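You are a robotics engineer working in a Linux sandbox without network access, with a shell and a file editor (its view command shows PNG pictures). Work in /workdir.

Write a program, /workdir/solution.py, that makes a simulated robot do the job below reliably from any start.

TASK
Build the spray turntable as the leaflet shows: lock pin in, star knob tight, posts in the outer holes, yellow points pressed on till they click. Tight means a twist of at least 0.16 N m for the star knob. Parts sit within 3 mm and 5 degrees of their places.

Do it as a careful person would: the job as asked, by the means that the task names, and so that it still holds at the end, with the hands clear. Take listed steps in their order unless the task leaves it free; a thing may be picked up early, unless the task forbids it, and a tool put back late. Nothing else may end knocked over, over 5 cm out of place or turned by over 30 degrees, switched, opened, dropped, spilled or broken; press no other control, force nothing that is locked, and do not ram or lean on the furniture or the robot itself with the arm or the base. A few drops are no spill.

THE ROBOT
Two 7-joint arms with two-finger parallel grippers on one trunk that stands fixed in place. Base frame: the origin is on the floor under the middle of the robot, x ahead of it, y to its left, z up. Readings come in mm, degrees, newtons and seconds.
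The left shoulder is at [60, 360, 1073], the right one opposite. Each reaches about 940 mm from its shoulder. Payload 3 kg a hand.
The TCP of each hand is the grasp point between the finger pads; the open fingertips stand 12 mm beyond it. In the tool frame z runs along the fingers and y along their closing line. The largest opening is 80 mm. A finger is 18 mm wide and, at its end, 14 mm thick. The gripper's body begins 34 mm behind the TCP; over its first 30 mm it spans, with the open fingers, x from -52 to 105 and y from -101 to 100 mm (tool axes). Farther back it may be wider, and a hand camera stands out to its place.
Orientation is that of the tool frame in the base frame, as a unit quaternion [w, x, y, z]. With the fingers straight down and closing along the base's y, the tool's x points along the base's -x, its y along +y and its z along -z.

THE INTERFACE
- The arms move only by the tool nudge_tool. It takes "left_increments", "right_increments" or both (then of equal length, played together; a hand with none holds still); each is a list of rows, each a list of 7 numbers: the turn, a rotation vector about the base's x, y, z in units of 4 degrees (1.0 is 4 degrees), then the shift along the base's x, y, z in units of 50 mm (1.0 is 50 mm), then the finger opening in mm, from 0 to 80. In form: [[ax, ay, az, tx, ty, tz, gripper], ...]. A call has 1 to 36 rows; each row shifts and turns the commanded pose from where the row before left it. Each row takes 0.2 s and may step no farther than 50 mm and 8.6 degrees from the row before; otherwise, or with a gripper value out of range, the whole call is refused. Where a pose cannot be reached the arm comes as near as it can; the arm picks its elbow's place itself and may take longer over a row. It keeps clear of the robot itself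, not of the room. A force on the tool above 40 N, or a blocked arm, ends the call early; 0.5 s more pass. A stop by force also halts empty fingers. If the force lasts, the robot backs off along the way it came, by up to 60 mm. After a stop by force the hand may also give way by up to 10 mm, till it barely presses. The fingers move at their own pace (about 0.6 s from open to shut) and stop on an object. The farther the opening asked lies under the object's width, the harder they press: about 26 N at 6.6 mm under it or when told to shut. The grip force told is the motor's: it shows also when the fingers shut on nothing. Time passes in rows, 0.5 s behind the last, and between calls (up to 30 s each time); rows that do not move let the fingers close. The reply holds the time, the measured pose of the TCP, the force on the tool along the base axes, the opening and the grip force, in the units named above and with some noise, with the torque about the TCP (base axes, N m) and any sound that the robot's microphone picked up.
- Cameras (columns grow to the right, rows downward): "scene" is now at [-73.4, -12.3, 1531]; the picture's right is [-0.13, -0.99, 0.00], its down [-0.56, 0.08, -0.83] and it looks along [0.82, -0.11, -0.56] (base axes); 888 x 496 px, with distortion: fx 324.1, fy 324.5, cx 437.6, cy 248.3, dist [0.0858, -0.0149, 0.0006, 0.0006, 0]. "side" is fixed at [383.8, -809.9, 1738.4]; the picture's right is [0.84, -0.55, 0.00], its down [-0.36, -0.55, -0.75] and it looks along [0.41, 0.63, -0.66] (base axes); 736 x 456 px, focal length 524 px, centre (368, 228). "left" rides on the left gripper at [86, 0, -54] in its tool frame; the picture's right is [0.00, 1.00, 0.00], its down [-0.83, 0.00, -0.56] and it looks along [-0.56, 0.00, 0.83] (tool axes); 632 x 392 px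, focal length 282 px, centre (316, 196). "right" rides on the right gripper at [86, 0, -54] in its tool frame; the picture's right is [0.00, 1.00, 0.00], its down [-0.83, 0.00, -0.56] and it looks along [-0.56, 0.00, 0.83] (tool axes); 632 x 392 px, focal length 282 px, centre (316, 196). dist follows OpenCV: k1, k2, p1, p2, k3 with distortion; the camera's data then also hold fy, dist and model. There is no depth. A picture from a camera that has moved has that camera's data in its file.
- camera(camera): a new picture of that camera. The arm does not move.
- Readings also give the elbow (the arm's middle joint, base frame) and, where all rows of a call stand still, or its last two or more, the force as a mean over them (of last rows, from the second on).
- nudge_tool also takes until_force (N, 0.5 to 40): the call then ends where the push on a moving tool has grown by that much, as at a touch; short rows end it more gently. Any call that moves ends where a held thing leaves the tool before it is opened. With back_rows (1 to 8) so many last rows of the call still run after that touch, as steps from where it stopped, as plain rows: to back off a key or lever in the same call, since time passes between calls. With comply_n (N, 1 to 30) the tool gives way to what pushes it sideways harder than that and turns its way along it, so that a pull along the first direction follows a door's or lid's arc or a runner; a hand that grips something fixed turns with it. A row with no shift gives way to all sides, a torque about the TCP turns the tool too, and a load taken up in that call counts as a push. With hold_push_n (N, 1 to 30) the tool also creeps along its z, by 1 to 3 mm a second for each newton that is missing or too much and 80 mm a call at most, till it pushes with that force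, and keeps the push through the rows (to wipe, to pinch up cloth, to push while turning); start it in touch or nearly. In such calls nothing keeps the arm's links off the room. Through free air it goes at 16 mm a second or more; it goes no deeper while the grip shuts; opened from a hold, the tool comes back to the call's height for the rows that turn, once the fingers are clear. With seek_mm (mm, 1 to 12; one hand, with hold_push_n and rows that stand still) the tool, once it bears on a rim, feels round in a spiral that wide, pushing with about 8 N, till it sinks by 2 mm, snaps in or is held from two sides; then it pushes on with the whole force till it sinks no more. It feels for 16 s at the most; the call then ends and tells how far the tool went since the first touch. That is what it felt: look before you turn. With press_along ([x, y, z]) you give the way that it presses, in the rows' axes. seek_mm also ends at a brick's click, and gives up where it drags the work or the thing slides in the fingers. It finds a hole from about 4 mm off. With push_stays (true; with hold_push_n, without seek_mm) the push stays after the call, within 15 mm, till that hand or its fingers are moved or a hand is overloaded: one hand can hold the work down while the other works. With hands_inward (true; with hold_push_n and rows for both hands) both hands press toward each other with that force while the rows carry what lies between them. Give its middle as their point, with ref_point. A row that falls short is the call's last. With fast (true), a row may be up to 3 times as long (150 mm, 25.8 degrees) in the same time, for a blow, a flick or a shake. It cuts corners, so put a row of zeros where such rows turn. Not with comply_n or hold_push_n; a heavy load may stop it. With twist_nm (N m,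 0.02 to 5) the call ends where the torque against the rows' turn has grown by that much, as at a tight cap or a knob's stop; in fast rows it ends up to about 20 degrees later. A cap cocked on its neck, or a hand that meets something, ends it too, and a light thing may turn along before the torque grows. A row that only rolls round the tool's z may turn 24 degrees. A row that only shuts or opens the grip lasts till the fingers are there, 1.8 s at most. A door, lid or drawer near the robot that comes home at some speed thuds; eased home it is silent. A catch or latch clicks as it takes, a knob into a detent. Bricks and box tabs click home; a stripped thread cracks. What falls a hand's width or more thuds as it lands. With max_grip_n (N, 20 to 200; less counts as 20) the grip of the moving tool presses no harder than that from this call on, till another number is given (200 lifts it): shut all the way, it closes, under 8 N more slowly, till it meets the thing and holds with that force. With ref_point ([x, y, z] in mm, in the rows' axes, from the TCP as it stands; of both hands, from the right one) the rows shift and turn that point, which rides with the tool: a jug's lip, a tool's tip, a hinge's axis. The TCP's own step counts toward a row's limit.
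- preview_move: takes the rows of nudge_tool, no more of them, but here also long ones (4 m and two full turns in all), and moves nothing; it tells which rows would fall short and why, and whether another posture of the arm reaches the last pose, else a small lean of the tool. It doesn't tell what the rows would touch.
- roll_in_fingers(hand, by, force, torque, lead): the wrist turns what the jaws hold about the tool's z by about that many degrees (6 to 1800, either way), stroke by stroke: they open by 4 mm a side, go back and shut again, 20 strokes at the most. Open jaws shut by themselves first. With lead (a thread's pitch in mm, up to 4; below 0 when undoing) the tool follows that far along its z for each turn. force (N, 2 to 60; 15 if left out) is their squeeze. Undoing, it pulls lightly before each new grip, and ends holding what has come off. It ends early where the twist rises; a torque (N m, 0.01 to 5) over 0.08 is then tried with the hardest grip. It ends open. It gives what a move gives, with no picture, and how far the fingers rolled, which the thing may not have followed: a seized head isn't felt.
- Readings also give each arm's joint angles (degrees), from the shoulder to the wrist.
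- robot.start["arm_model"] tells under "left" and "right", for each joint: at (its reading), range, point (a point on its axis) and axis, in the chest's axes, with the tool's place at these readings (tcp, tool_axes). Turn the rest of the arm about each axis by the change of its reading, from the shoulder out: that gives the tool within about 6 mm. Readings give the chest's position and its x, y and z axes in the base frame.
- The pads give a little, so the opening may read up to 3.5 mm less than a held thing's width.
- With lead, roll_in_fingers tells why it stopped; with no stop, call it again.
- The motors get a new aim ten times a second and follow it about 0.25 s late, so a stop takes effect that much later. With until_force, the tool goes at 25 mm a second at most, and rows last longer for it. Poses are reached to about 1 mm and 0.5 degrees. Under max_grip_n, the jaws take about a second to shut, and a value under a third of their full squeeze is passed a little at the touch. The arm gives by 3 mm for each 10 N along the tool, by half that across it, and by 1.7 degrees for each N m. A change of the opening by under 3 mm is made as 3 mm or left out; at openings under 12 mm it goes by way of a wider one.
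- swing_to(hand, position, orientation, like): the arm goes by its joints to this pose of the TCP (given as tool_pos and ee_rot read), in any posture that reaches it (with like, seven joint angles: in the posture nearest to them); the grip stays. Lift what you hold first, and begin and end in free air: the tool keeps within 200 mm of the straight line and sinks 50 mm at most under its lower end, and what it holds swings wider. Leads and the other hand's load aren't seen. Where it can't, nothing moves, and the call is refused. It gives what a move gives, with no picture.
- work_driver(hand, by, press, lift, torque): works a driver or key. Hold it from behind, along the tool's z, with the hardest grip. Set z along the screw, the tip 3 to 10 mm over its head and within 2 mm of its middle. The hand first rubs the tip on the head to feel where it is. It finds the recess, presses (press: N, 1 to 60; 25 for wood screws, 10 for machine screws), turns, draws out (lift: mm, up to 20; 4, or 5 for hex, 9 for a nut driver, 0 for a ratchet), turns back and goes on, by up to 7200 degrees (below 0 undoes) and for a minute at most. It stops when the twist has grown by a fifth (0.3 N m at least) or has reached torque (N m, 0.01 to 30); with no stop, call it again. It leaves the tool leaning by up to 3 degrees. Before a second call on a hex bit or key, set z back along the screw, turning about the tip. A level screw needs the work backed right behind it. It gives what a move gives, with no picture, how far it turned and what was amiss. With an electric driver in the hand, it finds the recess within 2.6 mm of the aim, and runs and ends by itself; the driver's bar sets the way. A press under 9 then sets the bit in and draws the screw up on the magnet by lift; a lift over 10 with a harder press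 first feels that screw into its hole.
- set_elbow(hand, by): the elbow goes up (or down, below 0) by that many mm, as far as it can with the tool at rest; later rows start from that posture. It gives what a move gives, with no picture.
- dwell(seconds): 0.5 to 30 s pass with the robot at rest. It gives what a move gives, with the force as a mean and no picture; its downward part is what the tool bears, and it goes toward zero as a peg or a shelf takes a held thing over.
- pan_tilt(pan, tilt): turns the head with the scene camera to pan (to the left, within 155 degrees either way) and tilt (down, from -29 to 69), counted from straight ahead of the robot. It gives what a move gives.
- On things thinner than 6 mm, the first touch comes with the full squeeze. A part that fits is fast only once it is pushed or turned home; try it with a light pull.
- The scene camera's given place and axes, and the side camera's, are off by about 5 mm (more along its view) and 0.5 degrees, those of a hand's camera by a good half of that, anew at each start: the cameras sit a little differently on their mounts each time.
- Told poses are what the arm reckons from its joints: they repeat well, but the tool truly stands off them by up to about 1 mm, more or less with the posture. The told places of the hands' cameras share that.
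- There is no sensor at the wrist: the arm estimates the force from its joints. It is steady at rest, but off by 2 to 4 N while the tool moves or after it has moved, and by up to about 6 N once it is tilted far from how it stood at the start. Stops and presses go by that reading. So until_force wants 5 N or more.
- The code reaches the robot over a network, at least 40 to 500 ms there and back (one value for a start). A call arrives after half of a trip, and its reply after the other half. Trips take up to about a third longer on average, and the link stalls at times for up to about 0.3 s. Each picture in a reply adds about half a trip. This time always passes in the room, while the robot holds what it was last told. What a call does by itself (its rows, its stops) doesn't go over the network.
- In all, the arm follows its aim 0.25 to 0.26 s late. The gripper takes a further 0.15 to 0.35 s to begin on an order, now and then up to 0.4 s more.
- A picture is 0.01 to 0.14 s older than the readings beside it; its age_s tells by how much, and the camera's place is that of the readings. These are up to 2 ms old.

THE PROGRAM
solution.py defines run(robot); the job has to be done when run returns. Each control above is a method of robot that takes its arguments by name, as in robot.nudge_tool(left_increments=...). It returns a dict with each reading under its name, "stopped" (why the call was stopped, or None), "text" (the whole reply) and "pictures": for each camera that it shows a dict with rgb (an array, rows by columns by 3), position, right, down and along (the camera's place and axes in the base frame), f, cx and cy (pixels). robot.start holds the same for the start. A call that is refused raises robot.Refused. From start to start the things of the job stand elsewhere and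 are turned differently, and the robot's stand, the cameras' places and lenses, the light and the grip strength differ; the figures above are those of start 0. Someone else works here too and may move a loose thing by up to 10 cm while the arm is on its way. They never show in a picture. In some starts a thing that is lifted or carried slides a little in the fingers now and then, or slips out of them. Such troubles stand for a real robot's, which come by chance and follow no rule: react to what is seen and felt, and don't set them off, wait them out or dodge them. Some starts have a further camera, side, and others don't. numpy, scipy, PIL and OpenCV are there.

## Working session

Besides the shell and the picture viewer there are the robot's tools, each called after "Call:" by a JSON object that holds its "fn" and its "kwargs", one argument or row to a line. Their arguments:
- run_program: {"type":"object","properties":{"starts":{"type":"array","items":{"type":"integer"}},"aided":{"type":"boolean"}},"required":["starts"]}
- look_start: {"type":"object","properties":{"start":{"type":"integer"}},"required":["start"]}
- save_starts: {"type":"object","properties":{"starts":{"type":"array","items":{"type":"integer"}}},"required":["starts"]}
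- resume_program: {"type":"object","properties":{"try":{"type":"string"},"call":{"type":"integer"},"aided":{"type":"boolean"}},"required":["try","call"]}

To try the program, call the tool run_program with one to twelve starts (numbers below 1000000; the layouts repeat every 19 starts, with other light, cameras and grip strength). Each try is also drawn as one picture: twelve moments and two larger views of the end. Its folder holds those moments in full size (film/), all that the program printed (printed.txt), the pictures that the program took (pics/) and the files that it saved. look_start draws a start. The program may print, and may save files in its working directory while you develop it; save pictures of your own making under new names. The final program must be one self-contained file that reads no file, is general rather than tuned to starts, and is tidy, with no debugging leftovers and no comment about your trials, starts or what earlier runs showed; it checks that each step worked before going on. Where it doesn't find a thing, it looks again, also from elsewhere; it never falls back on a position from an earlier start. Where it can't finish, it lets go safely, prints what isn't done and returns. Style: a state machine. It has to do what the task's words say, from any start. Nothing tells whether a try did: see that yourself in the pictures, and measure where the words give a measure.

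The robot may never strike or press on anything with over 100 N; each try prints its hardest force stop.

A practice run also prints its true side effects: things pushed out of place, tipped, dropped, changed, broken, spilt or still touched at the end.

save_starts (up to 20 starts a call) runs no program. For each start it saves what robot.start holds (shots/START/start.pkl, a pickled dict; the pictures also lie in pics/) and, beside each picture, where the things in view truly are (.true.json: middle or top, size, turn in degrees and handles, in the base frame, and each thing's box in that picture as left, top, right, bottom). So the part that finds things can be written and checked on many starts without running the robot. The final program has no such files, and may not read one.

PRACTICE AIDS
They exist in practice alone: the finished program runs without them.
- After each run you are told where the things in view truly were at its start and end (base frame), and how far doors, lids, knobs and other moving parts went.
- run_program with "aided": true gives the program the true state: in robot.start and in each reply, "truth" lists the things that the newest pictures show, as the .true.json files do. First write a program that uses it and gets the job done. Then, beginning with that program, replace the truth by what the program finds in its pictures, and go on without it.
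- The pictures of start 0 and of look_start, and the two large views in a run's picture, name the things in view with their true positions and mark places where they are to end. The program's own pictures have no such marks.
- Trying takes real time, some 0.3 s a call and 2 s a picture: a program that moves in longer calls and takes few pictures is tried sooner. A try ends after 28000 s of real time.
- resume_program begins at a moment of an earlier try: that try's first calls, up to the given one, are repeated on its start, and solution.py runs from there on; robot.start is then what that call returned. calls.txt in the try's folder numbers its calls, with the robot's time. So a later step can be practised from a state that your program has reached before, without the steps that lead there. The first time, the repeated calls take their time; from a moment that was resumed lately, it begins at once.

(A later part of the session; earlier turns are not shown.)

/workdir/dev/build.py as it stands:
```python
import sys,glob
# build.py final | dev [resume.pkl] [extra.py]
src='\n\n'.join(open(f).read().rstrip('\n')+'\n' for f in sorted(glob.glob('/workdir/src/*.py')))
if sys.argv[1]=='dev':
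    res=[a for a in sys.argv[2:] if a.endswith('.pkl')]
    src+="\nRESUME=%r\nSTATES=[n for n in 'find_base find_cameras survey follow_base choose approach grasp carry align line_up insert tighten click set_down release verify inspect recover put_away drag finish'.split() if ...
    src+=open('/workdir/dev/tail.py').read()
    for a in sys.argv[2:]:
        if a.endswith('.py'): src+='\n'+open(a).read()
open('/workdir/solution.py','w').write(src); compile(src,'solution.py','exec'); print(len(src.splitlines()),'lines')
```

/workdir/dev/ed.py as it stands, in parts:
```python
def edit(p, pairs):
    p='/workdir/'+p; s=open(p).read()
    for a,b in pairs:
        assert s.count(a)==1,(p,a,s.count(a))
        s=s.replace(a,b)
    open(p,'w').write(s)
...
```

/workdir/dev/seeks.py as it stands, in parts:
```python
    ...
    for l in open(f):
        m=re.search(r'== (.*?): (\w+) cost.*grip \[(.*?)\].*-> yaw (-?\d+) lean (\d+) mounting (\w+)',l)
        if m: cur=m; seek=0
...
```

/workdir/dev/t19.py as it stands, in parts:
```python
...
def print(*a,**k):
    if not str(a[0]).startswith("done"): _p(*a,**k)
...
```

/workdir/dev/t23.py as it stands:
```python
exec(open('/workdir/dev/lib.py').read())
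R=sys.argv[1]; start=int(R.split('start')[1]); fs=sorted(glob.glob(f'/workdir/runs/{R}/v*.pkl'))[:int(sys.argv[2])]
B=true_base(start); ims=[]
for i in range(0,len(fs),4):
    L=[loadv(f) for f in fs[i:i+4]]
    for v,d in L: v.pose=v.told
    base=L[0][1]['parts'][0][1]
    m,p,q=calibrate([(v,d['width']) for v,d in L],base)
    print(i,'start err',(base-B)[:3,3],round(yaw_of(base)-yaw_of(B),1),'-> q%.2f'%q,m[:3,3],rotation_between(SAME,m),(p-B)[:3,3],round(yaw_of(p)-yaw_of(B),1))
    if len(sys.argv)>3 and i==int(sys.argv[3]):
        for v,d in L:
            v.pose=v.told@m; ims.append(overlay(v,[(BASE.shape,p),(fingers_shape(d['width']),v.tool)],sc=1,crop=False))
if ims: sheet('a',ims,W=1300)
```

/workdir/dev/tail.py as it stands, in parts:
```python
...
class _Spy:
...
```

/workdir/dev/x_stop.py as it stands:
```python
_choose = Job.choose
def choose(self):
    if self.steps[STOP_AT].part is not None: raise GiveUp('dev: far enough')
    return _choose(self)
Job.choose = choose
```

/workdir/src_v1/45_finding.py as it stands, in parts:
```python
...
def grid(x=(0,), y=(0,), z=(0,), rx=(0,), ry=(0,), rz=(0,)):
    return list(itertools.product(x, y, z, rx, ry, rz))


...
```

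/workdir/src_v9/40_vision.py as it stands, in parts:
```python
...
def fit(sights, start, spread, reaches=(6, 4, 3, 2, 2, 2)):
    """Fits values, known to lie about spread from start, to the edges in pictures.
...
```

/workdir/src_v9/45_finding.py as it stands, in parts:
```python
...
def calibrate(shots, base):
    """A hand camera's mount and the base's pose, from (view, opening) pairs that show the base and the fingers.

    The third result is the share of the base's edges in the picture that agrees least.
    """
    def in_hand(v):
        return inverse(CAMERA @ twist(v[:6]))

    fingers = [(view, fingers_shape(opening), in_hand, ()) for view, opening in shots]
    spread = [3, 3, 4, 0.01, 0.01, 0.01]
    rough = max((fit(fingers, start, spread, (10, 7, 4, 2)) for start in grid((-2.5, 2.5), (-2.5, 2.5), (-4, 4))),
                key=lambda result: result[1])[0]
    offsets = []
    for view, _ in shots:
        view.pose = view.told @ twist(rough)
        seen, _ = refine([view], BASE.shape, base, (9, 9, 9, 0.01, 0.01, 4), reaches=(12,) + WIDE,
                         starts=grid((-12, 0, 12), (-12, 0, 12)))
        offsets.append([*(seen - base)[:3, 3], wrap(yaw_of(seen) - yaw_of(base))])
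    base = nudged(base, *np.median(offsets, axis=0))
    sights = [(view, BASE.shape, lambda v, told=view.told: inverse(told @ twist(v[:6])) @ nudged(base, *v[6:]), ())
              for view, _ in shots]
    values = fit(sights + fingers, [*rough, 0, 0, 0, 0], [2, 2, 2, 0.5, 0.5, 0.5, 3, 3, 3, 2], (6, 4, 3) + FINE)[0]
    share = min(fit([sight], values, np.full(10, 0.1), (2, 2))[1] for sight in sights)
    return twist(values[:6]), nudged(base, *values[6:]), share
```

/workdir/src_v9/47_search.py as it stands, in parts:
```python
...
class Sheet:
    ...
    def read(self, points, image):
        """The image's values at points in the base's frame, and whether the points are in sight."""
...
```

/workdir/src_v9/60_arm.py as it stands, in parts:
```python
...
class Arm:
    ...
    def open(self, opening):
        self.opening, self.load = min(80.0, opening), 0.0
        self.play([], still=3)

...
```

```bash
cd /workdir && python3 - <<'E'
exec(open('dev/ed.py').read())
edit('src/45_finding.py',[("""    spread = [3, 3, 4, 0.01, 0.01, 0.01]
    rough = max((fit(fingers, start, spread, (10, 7, 4, 2)) for start in grid((-2.5, 2.5), (-2.5, 2.5), (-4, 4))),
                key=lambda result: result[1])[0]
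""","""    spread, starts = [3, 3, 4, 0.01, 0.01, 0.01], grid(range(-6, 7, 3), range(-6, 7, 3), (-7, 0, 7))
    rough = max((fit(fingers, start, spread, (10, 7, 4, 2)) for start in starts), key=lambda result: result[1])[0]
""")])
E
cat dev/lib.py | head -20; time python3 dev/t23.py 039_start118 16; for r in 039_start109 039_start111 039_start119 039_start135; do python3 dev/t23.py $r 8; done
```

```text
import pickle,sys,glob,json,time,os
for f in sorted(glob.glob('/workdir/src/*.py')): exec(compile(open(f).read(),f,'exec'))
np.set_printoptions(precision=2,suppress=True,linewidth=170)
def overlay(view, items, sc=4, pad=15, rot=True, crop=True, colours=None):
    im=cv2.resize(view.rgb[:,:,::-1].astype(np.uint8),None,fx=sc,fy=sc,interpolation=cv2.INTER_CUBIC)
    allp=[np.zeros((0,2))]
    for i,(shape,pose) in enumerate(items):
        _,px,_=visible_edges(view,shape,inverse(view.pose)@pose,limit=5000)
        allp.append(px)
        for p in px[::1 if sc>2 else 2]:
            q=np.round((p+0.5)*sc-0.5).astype(int); im[q[1],q[0]:q[0]+(2 if sc>2 else 1)]=colours[i] if colours else (0,255,0)
    allp=np.vstack(allp)
    if len(allp) and crop:
        lo=(np.maximum(allp.min(0)-pad,0)*sc).astype(int); hi=((allp.max(0)+pad)*sc).astype(int)
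        im=im[lo[1]:hi[1],lo[0]:hi[0]]
    return np.ascontiguousarray(im[::-1,::-1]) if rot else im
def sheet(name,ims,W=1800):
    rows=[];cur=[];w=0
    for i in ims:
        if i.shape[1]>W: i=i[:,:W]
0 start err [-1.24  0.17  4.71] -0.1 -> q0.65 [ 0.14 -0.73  2.84] [-0.06 -0.15 -0.09] [ 0.08 -0.44  0.68] -0.1
4 start err [ 0.08 -0.44  0.68] -0.1 -> q0.60 [-4.41 -0.71 -0.93] [-0.26 -0.41  0.33] [-0.52  0.1   0.21] -0.1
8 start err [ 0.08 -0.44  0.68] -0.1 -> q0.61 [-4.74 -1.1  -1.27] [-0.36 -0.37  0.31] [-0.74 -0.07  0.51] -0.1
12 start err [ 0.08 -0.44  0.68] -0.1 -> q0.57 [-3.74 -0.72 -0.86] [-0.26 -0.61  0.49] [-0.69 -0.01  0.29] -0.4
0 start err [-0.49 -7.51  3.8 ] -0.1 -> q0.63 [ 1.42  3.05 -3.63] [-0.29  0.18  0.14] [-0.51 -0.45  0.09] 0.1
4 start err [-0.51 -0.45  0.09] 0.1 -> q0.58 [-3.91 -2.35 -1.32] [-0.44 -0.13  0.2 ] [0.77 0.98 0.55] -0.2
0 start err [-2.26  2.06 -2.13] 0.3 -> q0.60 [-0.76  1.6  -0.35] [-0.2  -0.23 -0.05] [ 0.44  0.12 -0.22] 0.1
4 start err [ 0.44  0.12 -0.22] 0.1 -> q0.65 [-1.1   2.81 -3.46] [-0.6   0.05 -0.24] [ 0.17 -0.13 -0.3 ] 0.0
0 start err [-2.53 -7.22  8.92] -0.2 -> q0.58 [-2.98 -1.01 -0.74] [-0.39  0.14 -0.05] [ 0.12 -0.18  0.82] -0.1
4 start err [ 0.12 -0.18  0.81] -0.1 -> q0.45 [-0.91  3.01 -0.08] [-0.22  0.06  0.07] [ 0.08 -0.73  0.07] 0.1
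0 start err [ 1.15  7.56 -2.43] 0.1 -> q0.57 [ 0.11 -0.53  0.8 ] [-0.44  0.12 -0.18] [-0.04 -0.48 -0.03] -0.0
4 start err [ 1.15  7.56 -2.43] 0.1 -> q0.59 [ 0.22 -0.57  0.83] [-0.45  0.09 -0.12] [-0.03 -0.48  0.01] -0.1
real	0m10.808s
user	0m10.905s
sys	0m0.069s
```

```bash
cd /workdir && cat > dev/x_watch.py <<'E'
STOP_AT = 14
_ga = _Spy.__getattr__
_last = {}
def _ga2(s, name):
    f = _ga(s, name)
    def call(**kw):
        rep = f(**kw)
        T = [t for t in rep.get('truth') or [] if t['name'] in ('riser post', 'long arm', 'short arm', 'star knob', 'platter', 'thick washer') and t['centre'][2] > 1025]
        txt = '; '.join('%s %s t%s y%s' % (t['name'][:6], list(t['centre']), t.get('tilt'), t.get('yaw')) for t in T)
        if txt != _last.get(0): print('      T#%d' % s.n, s.state, txt, rep.get('right_contact_force'), rep.get('right_tool_pos')); _last[0] = txt
        return rep
    return call
_Spy.__getattr__ = _ga2
E
python3 dev/build.py dev runs/039_start119/s654.pkl dev/x_watch.py dev/x_stop.py
```

```text
2423 lines
```

Call:
{"fn": "resume_program", "kwargs": {
  "try": "039_start119",
  "call": 654,
  "aided": true
}}

```text
start 119: the program ran to its end; ended at 1724 s after 351 calls; force stops 0; side effects: tt post0 on the floor; picture: runs/041_start119/film.png
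truly, at the start (base frame, mm): nylon roller middle [675.0, 300.0, 990.0], turned -89.0 degrees; nylon roller middle [675.0, 242.0, 990.0], turned -89.0 degrees; nylon roller middle [675.0, 184.0, 990.0], turned -89.0 degrees; nylon roller middle [675.0, 126.0, 990.0], turned -89.0 degrees; bronze bushing middle [745.0, 300.0, 996.0], turned -90.0 degrees; platter middle [880.0, 230.0, 994.0], turned -90.0 degrees; long arm middle [805.0, -480.0, 985.0], turned 0.0 degrees; short arm middle [770.0, -420.0, 985.0], turned 0.0 degrees; thick washer middle [745.0, 242.0, 985.0], turned -90.0 degrees; lock pin middle [745.0, 115.0, 1000.0], turned -90.0 degrees; riser post middle [670.0, -360.0, 999.0], turned -90.0 degrees; riser post middle [726.0, -360.0, 999.0], turned -90.0 degrees; riser post middle [782.0, -360.0, 999.0], turned -90.0 degrees; riser post middle [838.0, -360.0, 999.0], turned -90.0 degrees; star knob middle [745.0, 177.0, 989.0], turned -90.0 degrees; cone point middle [670.0, -297.0, 993.0], turned -90.0 degrees
truly, at the end (base frame, mm): nylon roller middle [754.0, -23.0, 1008.0], turned 0.0 degrees; nylon roller middle [693.0, -85.0, 1008.0], turned 90.0 degrees; nylon roller middle [755.0, -147.0, 1008.0], turned 0.0 degrees; nylon roller middle [817.0, -85.0, 1008.0], turned 90.0 degrees; bronze bushing middle [755.0, -85.0, 1012.0], turned -115.0 degrees; platter middle [755.0, -85.0, 1040.0], turned -89.0 degrees; long arm middle [755.0, -85.0, 1049.0], turned 91.0 degrees; short arm middle [755.0, -85.0, 1049.0], turned -179.0 degrees; thick washer middle [755.0, -85.0, 1060.0], turned -101.0 degrees; lock pin middle [703.0, -137.0, 1023.0], turned -86.0 degrees; riser post middle [1.0, -418.0, 10.0], turned 49.0 degrees; riser post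 middle [661.0, -86.0, 1066.0], turned 34.0 degrees; riser post middle [791.0, 36.0, 986.0], turned 131.0 degrees; riser post middle [758.0, -217.0, 1066.0], turned 7.0 degrees; star knob middle [755.0, -85.0, 1076.0], turned -74.0 degrees; cone point middle [670.0, -297.0, 993.0], turned -90.0 degrees
verify: the post is not seen to be home
verify: the post is not seen to be home
no grasp suits the post as it lies
no grasp suits the post as it lies
no grasp suits the post as it lies
drag: the left arm did not reach its pose
giving up: dev: far enough
not done: point 1 clicked on; point 2 clicked on; point 3 clicked on;
```

```bash
cd /workdir && grep -v "^      pic\|sight_\|approach q" runs/041_start119/log.txt | sed -e 's/riser  /P/g; s/\.0//g; s/platte \[755, -85, 1040\]//; s/, /,/g' | cut -c1-330 | head -90
```

```text
[654 t0 c0.8] choose == post 2 in its outer hole: right cost 4.6 grip [ 0.  0. 32.] yaw 0 lean 20 -> yaw 31 lean 20 mounting True
      T#655 approach platte [755,-84,1040] t0 y-90; long a [754,-84,1049] t0 y90; short  [754,-84,1049] t0 y179; thick  [755,-85,1060] t0 y-103; P[848,-85,1066] t0 y-61; star k [755,-85,1076] t0 y-74 [1.2,-1.7,0.2] [848.6,-85.1,1116.2]
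[657 t1133 c0.2] approach err [ 0.37 -09  0.83] tilt 0
[661 t1140 c0] grasp w 18.9 gf 32 q [-20.  38.  26.  83. -22.  43.  12.]
      T#663 carry platte [755,-84,1040] t0 y-90; long a [754,-84,1049] t0 y90; short  [754,-84,1049] t0 y179; thick  [755,-85,1060] t0 y-103; P[848,-85,1066] t0 y-61; P[838,-360,1047] t0 y-90; star k [755,-85,1076] t0 y-74 [0,-2.2,1.8] [838,-360.3,1056.9]
      T#664 carry platte [755,-84,1040] t0 y-90; long a [754,-84,1049] t0 y90; short  [754,-84,1049] t0 y179; thick  [755,-85,1060] t0 y-103; P[848,-85,1066] t0 y-61; P[754,46,1089] t0 y-60; star k [755,-85,1076] t0 y-74 [0.6,-3.1,3.3] [754,46.1,1099.5]
[664 t1148 c0.1] carry 
      T#666 align platte [755,-84,1040] t0 y-90; long a [754,-84,1049] t0 y90; short  [754,-84,1049] t0 y179; thick  [755,-85,1060] t0 y-103; P[848,-85,1066] t0 y-61; P[756,48,1085] t0 y-61; star k [755,-85,1076] t0 y-74 [0.5,-1.7,2.6] [756.4,47.8,1095.5]
      T#668 align platte [755,-84,1040] t0 y-90; long a [754,-84,1049] t0 y90; short  [754,-84,1049] t0 y179; thick  [755,-85,1060] t0 y-103; P[848,-85,1066] t0 y-61; P[756,48,1085] t1 y-61; star k [755,-85,1076] t0 y-74 [0,-1.9,2.5] [756.3,47.6,1095.4]
      T#670 align platte [755,-84,1040] t0 y-90; long a [754,-84,1049] t0 y90; short  [754,-84,1049] t0 y179; thick  [755,-85,1060] t0 y-103; P[848,-85,1066] t0 y-61; P[755,48,1085] t0 y-61; star k [755,-85,1076] t0 y-74 [-0.2,-2.1,2.4] [755.5,47.5,1095.1]
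[670 t1153 c0.2] align inhand [-0.39 -0.1  -0.62  01  0.35 -0.  ] seat [-0.26  1.31  02]
      T#671 insert platte [755,-84,1040] t0 y-90; long a [754,-84,1049] t2 y90; short  [754,-85,1049] t1 y180; thick  [755,-85,1060] t1 y-103; P[848,-84,1066] t1 y-60; P[755,48,1063] t0 y-61; star k [755,-85,1076] t0 y-74 [0.6,-0.4,5] [755.7,47.9,1073.5]
[672 t1157 c0.1] insert inhand [-0.38 -09 -0.6   01  0.59 -0.  ] seat [-0.26  1.31  02] at [-0.51 -09 -1.77] q [  9.  43.  33.  68. -27.  56.  13.]
      T#673 release platte [755,-84,1040] t0 y-90; long a [754,-84,1049] t1 y90; short  [754,-85,1049] t1 y180; thick  [755,-85,1060] t1 y-103; P[848,-84,1066] t1 y-60; P[755,48,1063] t0 y-61; star k [755,-85,1076] t0 y-74 [0.4,-0.6,3.9] [755.5,47.8,1073.7]
      #674 [] ['heard: thud'] [755.5,47.8,1073.6] [0.5,-0.6,2.7]
      T#674 release  t0 y-89; long a [754,-85,1049] t0 y91; short  [755,-85,1049] t0 y-180; thick  [754,-85,1060] t0 y-101; P[848,-84,1066] t0 y148; star k [755,-85,1076] t0 y-74 [0.5,-0.6,2.7] [755.5,47.8,1073.6]
[676 t1163 c0] release 
      verify q0.10 d [-05  01 -2.62] r [-0.   -0.34 -0.  ]
verify: the post is not seen to be home
[678 t1165 c0] recover 
      pushed_base q0.45 d [-0.1  -02  0.24] r [-0.    0.    0.15]
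      pushed_base q0.43 d [-0.37 -05  0.  ] r [-0.  0.  0.]
      pushed_base q0.47 d [-0.14  0.    0.  ] r [-0.   -0.    0.44]
[692 t1187 c3] survey 
    post [ 45.21 155.3    2.34] lean 94 err [ 6.23 -3.14 -7.23] tilt 90
  SEARCH post 0.42; post 00; post 0.42; post 0.52 missing []
    base [755.1  -85.46 976.44] yaw 03 left [-0.92  31 -07 -0.22  06  07] right [-2.98 -1.   -0.73 -0.38  0.14 -05]
[692 t1187 c0.2] choose == post 2 in its outer hole: right cost 4.6 grip [ 0.  0. 32.] yaw 0 lean 20 -> yaw 31 lean 20 mounting True
[697 t1202 c0.3] approach err [0.18 0.13 0.83] tilt 0
[703 t1211 c0] grasp w 18.9 gf 30 q [-24.   8.  24. 126.  -6.  28.   4.]
      T#705 carry  t0 y-89; long a [754,-85,1049] t0 y91; short  [755,-85,1049] t0 y-180; thick  [754,-85,1060] t0 y-101; P[670,-359,1046] t0 y-90; P[848,-84,1066] t0 y148; star k [755,-85,1076] t0 y-74 [0.5,-2.2,1.5] [669.9,-358.7,1056.7]
      T#706 carry  t0 y-89; long a [754,-85,1049] t0 y91; short  [755,-85,1049] t0 y-180; thick  [754,-85,1060] t0 y-101; P[753,47,1089] t0 y-59; P[848,-84,1066] t0 y148; star k [755,-85,1076] t0 y-74 [0.3,-2.7,1.3] [752.6,46.3,1099.9]
[706 t1219 c0.1] carry 
      T#708 align  t0 y-89; long a [754,-85,1049] t0 y91; short  [755,-85,1049] t0 y-180; thick  [754,-85,1060] t0 y-101; P[752,47,1085] t1 y-59; P[848,-84,1066] t0 y148; star k [755,-85,1076] t0 y-74 [0.5,-2,0.7] [751.7,46.7,1095.8]
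      T#709 align  t0 y-89; long a [754,-85,1049] t0 y91; short  [755,-85,1049] t0 y-180; thick  [754,-85,1060] t0 y-101; P[753,48,1085] t1 y-59; P[848,-84,1066] t0 y148; star k [755,-85,1076] t0 y-74 [-0.1,-1.7,0] [752.8,47.5,1095.6]
      T#710 align  t0 y-89; long a [754,-85,1049] t0 y91; short  [755,-85,1049] t0 y-180; thick  [754,-85,1060] t0 y-101; P[753,47,1085] t1 y-59; P[848,-84,1066] t0 y148; star k [755,-85,1076] t0 y-74 [-0.3,-1.1,0.5] [752.6,46.2,1096]
      T#711 align  t0 y-89; long a [754,-85,1049] t0 y91; short  [755,-85,1049] t0 y-180; thick  [754,-85,1060] t0 y-101; P[752,48,1085] t1 y-59; P[848,-84,1066] t0 y148; star k [755,-85,1076] t0 y-74 [0.5,-1.3,0.3] [751.9,47.9,1095.9]
      T#712 align  t0 y-89; long a [754,-85,1049] t0 y91; short  [755,-85,1049] t0 y-180; thick  [754,-85,1060] t0 y-101; P[753,47,1084] t1 y-59; P[848,-84,1066] t0 y148; star k [755,-85,1076] t0 y-74 [-0.1,-1.6,1] [753.1,46.7,1095.2]
[712 t1224 c0.2] align inhand [-0.15 -0.14 -0.23 -0.    0.46  0.  ] seat [-0.45  0.42  0.  ]
      T#713 insert  t0 y-89; long a [755,-85,1049] t2 y91; short  [755,-85,1049] t1 y-179; thick  [755,-85,1060] t2 y-102; P[753,47,1063] t1 y-59; P[810,-61,1090] t112 y51; star k [755,-85,1076] t0 y-74 [-1.9,0.5,4.3] [752.8,46.6,1074]
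      T#714 insert  t0 y-89; long a [755,-85,1049] t2 y91; short  [755,-85,1049] t2 y-179; thick  [755,-85,1060] t2 y-102; P[753,47,1063] t1 y-59; P[775,-12,1068] t70 y36; star k [755,-85,1076] t0 y-74 None None
[714 t1228 c0.1] insert inhand [-0.14 -0.16 -0.22  0.    0.77 -0.  ] seat [-0.45  0.42  0.  ] at [ 03 -0.55 -1.68] q [ 10.  41.  31.  69. -25.  55.  11.]
      #715 [] ['heard: thud'] [752.6,46.5,1074.1] [-1.9,0.5,3.9]
      T#715 release  t0 y-89; long a [755,-85,1049] t2 y91; short  [755,-85,1049] t1 y-179; thick  [755,-85,1060] t1 y-102; P[753,47,1063] t1 y-59; star k [755,-85,1076] t0 y-74 [-1.9,0.5,3.9] [752.6,46.5,1074.1]
      #716 [] ['heard: thud'] [752.6,46.5,1074] [-1.9,0.4,2.8]
      T#716 release  t0 y-89; long a [755,-85,1049] t0 y91; short  [755,-85,1049] t0 y-179; thick  [755,-85,1060] t0 y-102; star k [755,-85,1076] t0 y-74 [-1.9,0.4,2.8] [752.6,46.5,1074]
      #717 [] ['heard: thud,thud'] [752.8,47.2,1089.1] [-2,1.7,2.4]
[718 t1234 c0] release 
      verify q09 d [ 01 -03 -17] r [ 0.41  0.13 -0.  ]
verify: the post is not seen to be home
[720 t1236 c0] recover 
      pushed_base q0.43 d [-05  0.16  0.46] r [-0.   0.   0.1]
      pushed_base q0.42 d [04 0.35 0.  ] r [-0.  0.  0.]
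      pushed_base q0.44 d [0.36 0.48 0.  ] r [-0.    0.    0.24]
[734 t1258 c3.3] survey 
    post [ 21.51 193.74  10.  ] lean 90 err [-0.49 -0.71  0.44] tilt 90
  SEARCH post 0.39; post 0.46 missing []
    base [755.1  -85.46 976.44] yaw 03 left [-0.92  31 -07 -0.22  06  07] right [-2.98 -1.   -0.73 -0.38  0.14 -05]
[734 t1258 c0.2] choose == post 2 in its outer hole: right cost 4.6 grip [ 0.  0. 32.] yaw 0 lean 20 -> yaw 31 lean 20 mounting True
[739 t1274 c0.3] approach err [ 0.57 -0.21  0.83] tilt 0
[748 t1286 c0] grasp w 18.9 gf 30 q [-18.  26.  20. 100. -14.  35.   9.]
      T#750 carry  t0 y-89; long a [755,-85,1049] t0 y91; short  [755,-85,1049] t0 y-179; thick  [755,-85,1060] t0 y-102; P[782,-360,1045] t0 y-90; star k [755,-85,1076] t0 y-74 [0.6,-0.4,-0.4] [782.7,-360.1,1056.1]
      T#751 carry  t0 y-89; long a [755,-85,1049] t0 y91; short  [755,-85,1049] t0 y-179; thick  [755,-85,1060] t0 y-102; P[752,46,1089] t0 y-59; star k [755,-85,1076] t0 y-74 [-0.1,-1.2,0.1] [752.4,45.9,1099.8]
[751 t1294 c0.1] carry 
      T#753 align  t0 y-89; long a [755,-85,1049] t0 y91; short  [755,-85,1049] t0 y-179; thick  [755,-85,1060] t0 y-102; P[753,47,1085] t0 y-59; star k [755,-85,1076] t0 y-74 [0.2,-1.4,0.2] [753.5,46.7,1095.8]
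      T#755 align  t0 y-89; long a [755,-85,1049] t0 y91; short  [755,-85,1049] t0 y-179; thick  [755,-85,1060] t0 y-102; P[753,48,1085] t1 y-59; star k [755,-85,1076] t0 y-74 [0.4,-0.8,0.6] [753.8,47.5,1095.9]
[755 t1297 c0.2] align inhand [-03 -08 -04 -05  0.57  02] seat [0.41 19 04]
      T#756 insert  t0 y-89; long a [755,-84,1049] t2 y91; short  [755,-85,1049] t1 y-179; thick  [755,-85,1060] t1 y-102; P[753,48,1063] t1 y-59; star k [755,-85,1076] t0 y-74 [1.1,-0.6,3.5] [753.4,47.5,1074.4]
[757 t1301 c0.1] insert inhand [ 02 -0.1   03 -06  1.13  02] seat [0.41 19 04] at [-0.68 -0.14 -1.61] q [ 11.  41.  29.  69. -22.  54.  10.]
      T#758 release  t0 y-89; long a [755,-84,1049] t1 y91; short  [755,-85,1049] t0 y-179; thick  [755,-85,1060] t1 y-102; P[753,48,1064] t1 y-59; star k [755,-85,1076] t0 y-74 [1.2,-0.8,2.8] [753.2,47.5,1075.6]
      T#759 release  t0 y-90; long a [755,-85,1049] t0 y90; short  [755,-85,1049] t0 y179; thick  [755,-85,1060] t0 y-102; P[754,47,1066] t0 y-51; star k [755,-85,1076] t0 y-74 [1.1,-0.5,2.3] [753.2,47.5,1074.4]
[761 t1306 c0] release 
      verify q0.85 d [03 0.17 0.54] r [ 0.27 -0.4  -0.  ]
done: post 2 in its outer hole
[762 t1306 c0.1] verify 
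[762 t1306 c0.2] choose 
no grasp suits the post as it lies
      #771 ['until_force'] ["stopped in row 11 (left hand): the force on the tool changed by as much as was asked; the commanded pose now lies on the row's line,as far along as the tool got"] [784.3,93.9,1009.7] [2.6,-0.4,3.6]
[774 t1340 c0.9] drag 
      pushed_base q0.42 d [ 01 -0.15  0.15] r [-0.   -0.    02]
      pushed_base q0.42 d [ 02 -0.51  0.  ] r [-0. -0.  0.]
      pushed_base q0.42 d [ 03 -0.38  0.  ] r [-0.   -0.    05]
[786 t1353 c5.8] survey 
    post [ 28.8  210.28  10.  ] lean 90 err [-0.2  -1.16  0.44] tilt 90
    post [ 66.87 199.67   7.34] lean 91 err [ 1.87 -0.76 -2.22] tilt 90
  SEARCH post 0.39; post 0.48; post 0.39; post 00; post 0.43; post 0.44; post 00 missing []
    base [755.1  -85.46 976.44] yaw 03 left [-0.92  31 -07 -0.22  06  07] right [-2.98 -1.   -0.73 -0.38  0.14 -05]
[786 t1353 c0.9] choose == post 3 in its outer hole: left cost 30.1 grip [ 5.5  0.  29. ] yaw 38 lean 0 -> yaw -45 lean 0 mounting False
[789 t1363 c0.2] approach err [-0.35 -1.21  0.44] tilt 90
[796 t1374 c0] grasp w 18.7 gf 32 q [ 37.  48. -30.  64.  22.  74.  47.]
```

```bash
cd /workdir && cat dev/knob.sh; for r in 039_start119 039_start114 039_start110 039_start112; do echo == $r; dev/knob.sh $r | tail -8 | cut -c1-250; done; grep -l truly runs/*/printed.txt | head -3; ls runs/039_start110
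```

```text
#!/bin/bash
awk '/== star knob/{f=1} /== post/{exit} f' runs/$1/log.txt | grep -v "^      pic\|sight_\|approach q\|verify q\|\] carry\|\] release\|^$" | sed -e "s/the commanded pose now lies.*got//; s/the commanded pose is now the measured one//; s/the force on the tool changed by as much as was asked/TOUCH/; s/it sank and bears again, or is held from two sides/SANK/; s/the torque grew by the amount asked/TWIST/; s/stopped in //; s/\['hold_push_n', 'seek_mm', 'press_along'\]/SEEK/; s/\['until_force'\]//; s/\['twist_nm'\]//; s/tool went since the first touch//; s/  */ /g" | awk '/stroke to/{printf "%s/%s ", substr($4,4), $6; s=1; next} {if(s)print ""; s=0; print substr($0,1,175)}' | head -${2:-20}
== 039_start119
the knob holds against 1.09 N m
[613 t1068 c0.7] tighten 
done: star knob tight
[616 t1071 c0.1] verify 
 pushed_base q0.52 d [-0.27 0.15 0.62] r [ 0. -0. 0.02]
 pushed_base q0.48 d [-0.7 0.24 0. ] r [0. 0. 0.]
 pushed_base q0.53 d [-0.46 -0.2 0. ] r [ 0. 0. -0.91]
[630 t1093 c1.1] follow_base moved [0. 0. 0.] yaw 0.0
== 039_start114
done: star knob tight
[652 t1420 c0.1] verify 
 JOINTS #664 nudge_tool right [-121. 54. 145. 114. -30. 111. 36.]
 JOINTS #665 swing_to right [-14. -35. 1. 116. 1. 99. -2.]
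 pushed_base q0.63 d [-0.34 0.04 0.45] r [ 0. -0. -0.22]
 pushed_base q0.57 d [-0.71 0.33 0. ] r [ 0. 0. -0.]
 pushed_base q0.64 d [-0.56 -0.19 0. ] r [ 0. -0. -0.38]
[669 t1464 c1.3] follow_base moved [0. 0. 0.] yaw 0.0
== 039_start110
84.2/0.8,-0.3 
the knob holds against 0.54 N m
[615 t1238 c0.9] tighten 
done: star knob tight
[618 t1242 c0.1] verify 
 pushed_base q0.57 d [-0.05 0.3 0.27] r [-0. 0. -0.1]
 pushed_base q0.56 d [-0.12 0.73 0. ] r [-0. 0. -0.]
 pushed_base q0.57 d [-0.09 0.71 0. ] r [-0. 0. -0.19]
== 039_start112
the knob holds against 0.59 N m
[487 t1015 c0.5] tighten 
done: star knob tight
[490 t1018 c0.2] verify 
 pushed_base q0.60 d [-0.07 0.07 0.67] r [-0. 0. -0.13]
 pushed_base q0.56 d [0.09 0.36 0. ] r [-0. 0. -0.]
 pushed_base q0.58 d [0.08 0.27 0. ] r [-0. 0. -0.18]
[504 t1043 c1.2] follow_base moved [0. 0. 0.] yaw 0.0
calls.txt
film
film.png
log.txt
pics
printed.txt
s062.pkl
s084.pkl
s108.pkl
s138.pkl
s169.pkl
s196.pkl
s215.pkl
s244.pkl
s276.pkl
s305.pkl
s328.pkl
s354.pkl
s634.pkl
s658.pkl
s683.pkl
s706.pkl
s730.pkl
s768.pkl
s802.pkl
s839.pkl
s877.pkl
solution.py
u036.pkl
u203.pkl
v006.pkl
v010.pkl
v014.pkl
v018.pkl
v024.pkl
v028.pkl
v032.pkl
v036.pkl
v040.pkl
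v044.pkl
v048.pkl
v054.pkl
v058.pkl
v062.pkl
v065.pkl
v076.pkl
v079.pkl
v084.pkl
v089.pkl
v099.pkl
v103.pkl
v108.pkl
v114.pkl
v127.pkl
v133.pkl
v138.pkl
v143.pkl
v156.pkl
v164.pkl
v169.pkl
v172.pkl
v183.pkl
v191.pkl
v196.pkl
v199.pkl
v202.pkl
v207.pkl
v211.pkl
v215.pkl
v218.pkl
v221.pkl
v233.pkl
v238.pkl
v244.pkl
v247.pkl
v258.pkl
v263.pkl
v271.pkl
v276.pkl
v281.pkl
v293.pkl
v300.pkl
v305.pkl
v308.pkl
v316.pkl
v323.pkl
v328.pkl
v333.pkl
v342.pkl
v349.pkl
v354.pkl
v357.pkl
v366.pkl
v374.pkl
v618.pkl
v624.pkl
v628.pkl
v634.pkl
v637.pkl
v646.pkl
v653.pkl
v658.pkl
v661.pkl
v671.pkl
v678.pkl
v683.pkl
v686.pkl
v695.pkl
v701.pkl
v706.pkl
v709.pkl
v718.pkl
v725.pkl
v730.pkl
v733.pkl
v742.pkl
v749.pkl
v754.pkl
v768.pkl
v771.pkl
v779.pkl
v783.pkl
v788.pkl
v802.pkl
v805.pkl
v814.pkl
v819.pkl
v824.pkl
v839.pkl
v842.pkl
v855.pkl
v859.pkl
v864.pkl
v877.pkl
v881.pkl
v885.pkl
v889.pkl
```

```bash
cd /workdir && for r in runs/03[6-9]_start*; do [ -f $r/log.txt ] || continue; echo -n "$(basename $r) $(grep -o 'holds against [0-9.]*' $r/log.txt | tr '\n' ' ') "; awk '/choose ==/{p=($0~/== post/)} p&&/\] insert/{match($0,/ at \[[^]]*\]/); s=substr($0,RSTART+5,RLENGTH-6); n=split(s,a," "); printf "%s ", a[n]} /verify q/&&k{print "";k=0}' $r/log.txt; grep -B1 "done: star knob" $r/log.txt | head -1 | cut -c1-70; done
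```

```text
036_start108  037_start108  038_start108  039_start109 holds against 0.53  0.65 0.68 1.03 0.67       verify q0.72 d [-0.05  0.08 -0.46] r [  0.09  -0.52 -15.06]
039_start110 holds against 0.54  0.69 0.71 1.32 0.85       verify q0.74 d [ 0.08  0.1  -0.11] r [ -0.13  -0.62 -16.21]
039_start111 holds against 0.46  0.48 0.66 0.27 0.31       verify q0.79 d [-0.1  -0.01 -0.4 ] r [  0.63  -0.63 -10.71]
039_start112 holds against 0.59  0.38 0.83 1.06 0.72       verify q0.62 d [-0.09 -0.   -0.14] r [ -0.5   -0.75 -19.64]
039_start113 holds against 0.60  0.76 0.85 1.33 1.15       verify q0.71 d [-0.46 -0.09 -0.43] r [ -0.09  -0.73 -18.06]
039_start114 holds against 1.12  0.6 -0.06 0.38 0.05       verify q0.60 d [-0.14  0.07  0.52] r [-0.78 -0.67 22.22]
039_start115 holds against 0.38  0.92 0.54 0.91 0.7       verify q0.77 d [-0.18 -0.12 -0.19] r [ 0.28 -0.5  15.6 ]
039_start117 holds against 0.40  0.14 1.05 0.56 0.27       verify q0.74 d [ 0.09  0.02 -0.85] r [0.32 0.04 3.4 ]
039_start118  039_start119 holds against 1.09  -0.67 -1.81 -0.98 -0.53       verify q0.61 d [-0.18 -0.22  0.57] r [ -0.04  -0.67 -13.49]
039_start125 holds against 0.37  0.61 0.59 0.25 0.5       verify q0.59 d [-0.06 -0.17 -1.29] r [ -0.13  -1.05 -16.97]
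039_start135 holds against 0.48  1.15 0.78 1.32 0.85       verify q0.66 d [ 0.08  0.07 -0.66] r [  0.27  -0.01 -14.62]
```

```bash
cd /workdir; for r in 039_start119 039_start114 039_start110 039_start117; do echo == $r; dev/knob.sh $r 40 | sed -n '1,/holds against/p' | cut -c1-900; done
```

```text
== 039_start119
[397 t668 c0.5] choose == star knob tight: left cost 6.6 grip [ 0. 0. 20.] yaw -30 lean 20 -> yaw 0 lean 20 mounting True
[400 t673 c0.2] approach 
[408 t684 c0.0] grasp w 34.5 gf 30 q [ -7. 26. 23. 104. -8. 33. -11.]
[413 t692 c0.2] align inhand [-0.24 -0.23 -0.36 0.01 -1.31 -0.01] seat [ 0.9 -0.32 -0.04]
 #414 ["row 8 (left hand): TOUCH; "] [755.8, -85.8, 1090.6] [0.6, 1.4, 0.0]
[415 t694 c0.1] insert inhand [-0.21 -0.16 -0.31 -0.05 -1.32 0. ] seat [ 0.9 -0.32 -0.04] at [ 0.01 -0.21 0.57] q [ 29. 51. 13. 44. -22. 71. 40.]
90.1/-0.5,-0.6 91.6/-0.2,0.3 90.1/-0.5,0.4 90.6/-0.6,-0.7 90.7/-0.5,0.4 89.4/-0.6,-0.4 89.8/-0.4,-0.5 89.9/-0.6,0.1 89.1/-0.2,-0.1 89.6/-0.6,-0.5 88.3/-0.4,0.4 88.6/-0.6,-0.4 88.2/-0.7,-0.1 87.9/-0.5,0.4 88.1/-0.8,-0.5 87.8/-0.5,0.8 87.4/-0.7,0.6 87.5/-0.7,0.4 87.1/-0.4,-1.1 86.9/-0.3,0.5 86.7/0.7,0.4 86.8/-0.1,0.6 87.9/-0.4,-1.2 87.7/-0.4,-1.1 86.4/0.4,-0.0 85.1/-0.5,0.3 85.5/-0.8,0.3 85.2/-0.9,-0.4 84.9/0.2,-0.3 84.7/0.4,-0.1 84.2/-0.3,-1.3 83.9/-0.4,-1.1 83.8/-0.4,0.1 83.7/-0.4,0.2 84.3/-0.4,0.1 83.3/-0.5,-0.6 
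 #610 ['row 7 (left hand): TWIST; '] [756.7, -86.3, 1083.1] [1.5, 0.5, -0.7]
83.2/-0.6,0.2 
the knob holds against 1.09 N m
== 039_start114
[415 t880 c0.5] choose == star knob tight: left cost 6.6 grip [ 0. 0. 20.] yaw -30 lean 20 -> yaw -0 lean 20 mounting True
[418 t887 c0.2] approach 
[422 t896 c0.0] grasp w 34.6 gf 29 q [ 2. 24. 13. 104. 0. 34. -16.]
[431 t911 c0.2] align inhand [ 0.08 0.06 0.12 0.07 -1.97 -0.07] seat [0. 0. 0.]
 #432 ["row 9 (left hand): TOUCH; "] [755.8, -85.0, 1090.6] [1.3, 1.2, 0.5]
[433 t914 c0.1] insert inhand [ 0.08 0.11 0.14 0.11 -3.64 -0.1 ] seat [0. 0. 0.] at [ 0.99 -0.46 0.52] q [ 33. 52. 4. 41. -14. 72. 38.]
90.3/-0.0,0.1 90.6/0.4,-0.3 90.3/0.5,-0.4 90.7/0.5,0.0 89.3/1.0,-0.4 89.3/0.4,-0.1 89.5/0.5,-0.5 89.0/0.5,-0.4 88.9/0.6,-0.2 90.0/0.3,-0.6 89.1/0.1,-1.1 89.4/0.4,-0.8 88.4/0.2,-0.2 88.6/0.4,-0.2 87.8/0.2,-0.1 87.1/0.2,-0.1 87.3/1.2,0.0 87.0/0.3,-1.0 87.3/0.5,-0.1 87.4/0.5,-0.2 87.0/0.2,-0.1 86.7/-0.0,-0.6 86.6/-0.0,-0.8 86.3/-0.1,-0.7 85.8/0.1,0.1 85.8/0.2,0.0 85.7/0.6,-0.2 85.0/-0.1,-1.0 85.1/-0.0,-0.9 84.4/1.1,-0.1 84.2/-0.1,-0.7 84.7/0.4,-0.1 84.4/0.3,-0.2 83.9/0.5,-0.3 84.0/0.1,-0.4 84.0/0.4,-0.2 83.8/-0.1,-0.7 83.3/0.5,-0.4 83.8/0.4,0.0 83.2/0.9,-0.5 
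 #646 ['row 11 (left hand): TWIST; '] [756.0, -85.6, 1082.3] [2.8, 0.2, -0.1]
82.1/0.7,0.1 
the knob holds against 1.12 N m
== 039_start110
[354 t688 c0.5] choose == star knob tight: left cost 3.4 grip [ 0. 0. 23.] yaw -30 lean 10 -> yaw 0 lean 10 mounting True
[357 t694 c0.2] approach 
[362 t704 c0.0] grasp w 34.4 gf 27 q [ 5. 19. 12. 107. -2. 45. -13.]
[371 t717 c0.2] align inhand [-0.31 0.01 -0.47 0.02 -1.82 -0. ] seat [-0.02 0.14 -0.02]
 #373 SEEK ['the left : [0.1, -0.2, -2.6]', 'row 3 (left hand): SANK; '] [705.1, -85.1, 1093.0] [-5.1, 3.3, -2.1]
[374 t724 c0.0] insert inhand [-0.31 -0. -0.49 0.02 -3.07 -0.01] seat [-0.02 0.14 -0.02] at [ 1.6 -0.2 0.57] q [ 31. 45. 10. 50. -12. 79. 39.]
92.4/1.0,-0.5 92.7/0.8,-0.7 
 #386 ['row 11 (left hand): TWIST; '] [705.0, -85.2, 1092.2] [0.3, -0.2, -0.2]
92.3/0.6,-0.3 92.8/0.8,0.7 92.4/0.7,-0.5 92.0/0.6,-0.4 91.6/0.6,-0.3 91.7/0.5,-0.1 91.8/0.6,-0.2 
 #426 ['row 8 (left hand): TWIST; '] [705.1, -85.3, 1092.1] [-1.2, 0.4, -1.7]
91.3/0.6,-0.3 91.2/0.5,-0.4 90.7/0.8,-0.6 90.7/0.5,-0.3 90.5/0.8,0.1 90.6/0.8,0.2 90.3/0.8,0.5 90.4/0.5,0.4 89.6/0.4,-0.2 89.4/0.6,-0.1 89.3/0.4,-0.1 89.3/0.5,-0.4 89.0/0.6,-0.4 88.9/0.5,-0.2 88.8/0.7,-0.4 88.6/0.6,-0.2 87.9/0.6,-0.6 88.0/0.4,-0.0 87.6/0.6,-0.8 87.6/0.9,-0.5 87.5/0.5,-0.2 86.9/1.0,0.2 87.2/0.6,-0.4 87.2/0.9,-0.3 86.9/0.6,-0.5 87.0/0.7,-0.4 87.0/0.5,-0.4 86.1/0.6,-0.6 85.8/0.6,-0.5 85.6/0.2,-0.1 84.8/0.6,-0.3 85.2/0.7,-0.3 85.1/0.4,-0.1 85.2/0.8,0.2 
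 #612 ['row 5 (left hand): TWIST; '] [704.9, -85.1, 1085.1] [0.3, 0.6, -1.2]
84.2/0.8,-0.3 
the knob holds against 0.54 N m
== 039_start117
[329 t527 c0.5] choose == star knob tight: left cost 0.0 grip [ 0. 0. 23.] yaw -30 lean 0 -> yaw -0 lean 0 mounting True
[332 t532 c0.2] approach 
[340 t543 c0.0] grasp w 33.9 gf 43 q [ 6. 4. 3. 126. -0. 51. -21.]
[349 t553 c0.1] align inhand [-0.18 0.01 -0.27 0.01 -0.57 -0.01] seat [ 0.29 -0.42 -0.03]
 #350 ["row 8 (left hand): TOUCH; "] [604.3, 15.1, 1093.3] [1.6, -1.0, 0.7]
[351 t555 c0.0] insert inhand [-0.19 0.03 -0.28 -0.02 -1.04 -0.01] seat [ 0.29 -0.42 -0.03] at [0.09 0.07 0.56] q [21. 17. 13. 93. -4. 71. 35.]
92.9/-0.1,0.0 92.8/-0.7,-0.6 92.2/0.1,-0.1 92.6/-0.8,-0.5 90.5/-0.4,-0.6 90.6/0.5,-0.4 89.3/0.0,-0.2 89.8/0.6,0.1 88.5/0.4,0.3 87.9/0.3,-1.0 86.9/-0.2,-0.7 86.7/-0.3,-0.3 86.8/-0.6,-0.5 86.1/-0.8,-0.5 
 #448 ['row 14 (left hand): TWIST; '] [604.5, 15.0, 1084.8] [-2.4, 0.6, 1.5]
84.8/-0.2,-0.2 
 #455 ['row 6 (left hand): TWIST; '] [604.7, 15.0, 1084.5] [-0.1, -1.8, 1.8]
84.5/0.0,-0.2 
 #461 ['row 7 (left hand): TWIST; '] [604.6, 14.9, 1084.3] [-1.1, -1.5, 1.9]
84.4/-0.1,-0.2 
the knob holds against 0.40 N m
```

```bash
cd /workdir && for r in runs/0[2-4]*_start*; do f=$r/log.txt; [ -f $f ] || f=$r/printed.txt; h=$(grep -o 'holds against [0-9.]*' $f | cut -d' ' -f3 | tr '\n' ' '); [ -z "$h" ] && continue; s=${r##*start}; echo -n "$(basename $r) L$((s%19)) $h | $(grep '== star knob' $f | tail -1 | sed 's/.*tight: //; s/cost.*grip//; s/mounting.*//; s/  */ /g') | "; grep -B1 "done: star knob" $f | head -1 | sed 's/.*d \[//; s/\].*//' | awk '{printf "dz %s | ", $3}'; awk '/choose ==/{p=($0~/== post/)} p&&/\] insert/{match($0,/ at \[[^]]*\]/); s=substr($0,RSTART+5,RLENGTH-6); n=split(s,a," "); printf "%.1f ", a[n]}' $f; echo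; done | sort -k3 -n | tail -42
```

```text
027_start85 L9 0.37  | right [ 0. 0. 23.] yaw 58 lean 3 -> yaw 60 lean 0  | dz -1.03 | 0.4 -0.6 0.2 0.3 
039_start125 L11 0.37  | left [ 0. 0. 23.] yaw -30 lean 20 -> yaw 0 lean 20  | dz -1.29 | 0.6 0.6 0.2 0.5 
040_start120 L6 0.37  |  | dz holds | 
040_start121 L7 0.37  |  | dz holds | 
039_start115 L1 0.38  | left [ 0. 0. 23.] yaw -30 lean 0 -> yaw -0 lean 0  | dz -0.19 | 0.9 0.5 0.9 0.7 
029_start101 L6 0.39  | left [ 0. 0. 23.] yaw -29 lean 20 -> yaw 0 lean 20  | dz -0.18 | -0.2 -0.3 -0.5 -0.3 
039_start117 L3 0.40  | left [ 0. 0. 23.] yaw -30 lean 0 -> yaw -0 lean 0  | dz -0.85 | 0.1 1.1 0.6 0.3 
024_start66 L9 0.41  | left [ 0. 0. 23.] yaw 33 lean 0 -> yaw -0 lean 0  | dz -0.02 | -0.5 0.2 -0.1 0.1 
024_start78 L2 0.41  | right [ 0. 0. 23.] yaw -15 lean 0 -> yaw 15 lean 0  | dz -0.1 | -0.1 -0.1 0.3 -0.1 
027_start87 L11 0.41  | left [-0. -1.93 22.3 ] yaw -150 lean 50 -> yaw 30 lean 40  | dz -0.67 | 0.9 0.6 0.1 -0.0 
029_start100 L5 0.42  | left [ 0. 0. 20.] yaw -30 lean 20 -> yaw -0 lean 20  | dz -0.77 | -0.2 0.3 -0.4 -0.1 
029_start102 L7 0.42  | left [ 0. 0. 23.] yaw -30 lean 10 -> yaw -0 lean 10  | dz -0.71 | -0.3 -0.1 0.5 0.4 
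029_start105 L10 0.42  | right [ 0. 0. 23.] yaw 30 lean 0 -> yaw 60 lean 0  | dz 0.18 | -0.5 -0.4 -0.3 -0.2 
039_start111 L16 0.46  | left [ 0. 0. 23.] yaw -30 lean 0 -> yaw 0 lean 0  | dz -0.4 | 0.5 0.7 0.3 0.3 
027_start92 L16 0.47  | left [ 0. 0. 23.] yaw -30 lean 0 -> yaw 0 lean 0  | dz -0.33 | 0.2 0.4 -0.6 -0.7 
023_start64 L7 0.48  | left [ 0. 0. 23.] yaw -30 lean 10 -> yaw -0 lean 10  | dz -0.8 | 
039_start135 L2 0.48  | right [ 0. 0. 23.] yaw -15 lean 0 -> yaw 15 lean 0  | dz -0.66 | 1.1 0.8 1.3 0.8 
027_start84 L8 0.49  | left [ 0. 0. 20.] yaw -30 lean 20 -> yaw 0 lean 20  | dz -0.36 | -0.8 0.1 -0.2 -0.1 
028_start94 L18 0.49  |  | dz holds | 
029_start103 L8 0.50  | left [ 0. 0. 20.] yaw -30 lean 20 -> yaw -0 lean 20  | dz -0.61 | -0.1 0.1 -0.0 -0.2 
029_start107 L12 0.51  | left [ 0. 0. 23.] yaw -30 lean 10 -> yaw 0 lean 10  | dz -0.96 | 0.7 0.5 0.4 -0.2 
029_start108 L13 0.51  | left [ 0. 0. 23.] yaw -30 lean 20 -> yaw 0 lean 20  | dz -1.12 | 0.7 0.3 0.1 -0.0 
029_start106 L11 0.52  | left [ 0. 0. 23.] yaw -30 lean 20 -> yaw 0 lean 20  | dz -1.34 | 0.5 0.5 0.1 -0.1 
029_start99 L4 0.52  | left [ 0. 0. 23.] yaw -30 lean 0 -> yaw 0 lean 0  | dz -0.7 | -0.7 -0.5 -0.2 -0.3 
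039_start109 L14 0.53  | right [ 0. 0. 23.] yaw 30 lean 0 -> yaw 60 lean 0  | dz -0.46 | 0.7 0.7 1.0 0.7 
039_start110 L15 0.54  | left [ 0. 0. 23.] yaw -30 lean 10 -> yaw 0 lean 10  | dz -0.11 | 0.7 0.7 1.3 0.8 
024_start80 L4 0.55  | left [ 0. 0. 23.] yaw -30 lean 0 -> yaw 0 lean 0  | dz -0.5 | -0.3 0.2 -0.3 -0.1 
024_start65 L8 0.57  | left [ 0. 0. 20.] yaw -30 lean 20 -> yaw -0 lean 20  | dz -1.01 | -0.3 0.3 0.0 -0.3 
024_start83 L7 0.59  | left [ 0. 0. 23.] yaw -30 lean 10 -> yaw 0 lean 10  | dz -0.75 | -0.5 -0.5 -0.5 -0.6 
039_start112 L17 0.59  | left [ 0. 0. 23.] yaw -30 lean 10 -> yaw -0 lean 10  | dz -0.14 | 0.4 0.8 1.1 0.7 
039_start113 L18 0.60  | left [ 0. 0. 23.] yaw -30 lean 10 -> yaw -0 lean 10  | dz -0.43 | 0.8 0.8 1.3 1.1 
027_start97 L2 0.62  | right [ 0. 0. 23.] yaw -15 lean 0 -> yaw 15 lean 0  | dz -0.27 | 0.1 -0.2 0.0 -0.5 
028_start95 L0 0.62  |  | dz holds | 
029_start104 L9 0.63  | left [ 0. 0. 23.] yaw -30 lean 0 -> yaw 0 lean 0  | dz -0.75 | 0.2 0.1 -0.2 0.1 
024_start68 L11 0.65  | left [ 0. 0. 23.] yaw -30 lean 20 -> yaw 0 lean 20  | dz -0.67 | -1.2 0.3 0.1 -0.1 
027_start91 L15 0.66  | left [ 0. 0. 23.] yaw -30 lean 20 -> yaw 0 lean 20  | dz -1.15 | -0.2 -0.1 -0.2 -0.7 
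029_start116 L2 0.73  | right [ 0. 0. 23.] yaw -15 lean 0 -> yaw 15 lean 0  | dz -0.16 | -0.3 -0.7 -0.5 -0.6 
024_start72 L15 0.84  | left [ 0. 0. 23.] yaw -30 lean 10 -> yaw -0 lean 10  | dz -0.53 | -0.6 -0.1 -0.3 0.2 
039_start119 L5 1.09  | left [ 0. 0. 20.] yaw -30 lean 20 -> yaw 0 lean 20  | dz 0.57 | -0.7 -1.8 -1.0 -0.5 
039_start114 L0 1.12  | left [ 0. 0. 20.] yaw -30 lean 20 -> yaw -0 lean 20  | dz 0.52 | 0.6 -0.1 0.4 0.1 
027_start88 L12 1.13  | left [ 0. 0. 23.] yaw -32 lean 10 -> yaw -0 lean 10  | dz 0.18 | -0.6 -0.5 -0.5 -0.3 
024_start67 L10 1.31  | right [ 0. 0. 23.] yaw 30 lean 0 -> yaw 60 lean 0  | dz -0.19 | -0.5 -0.8 -0.2 -0.8 
```

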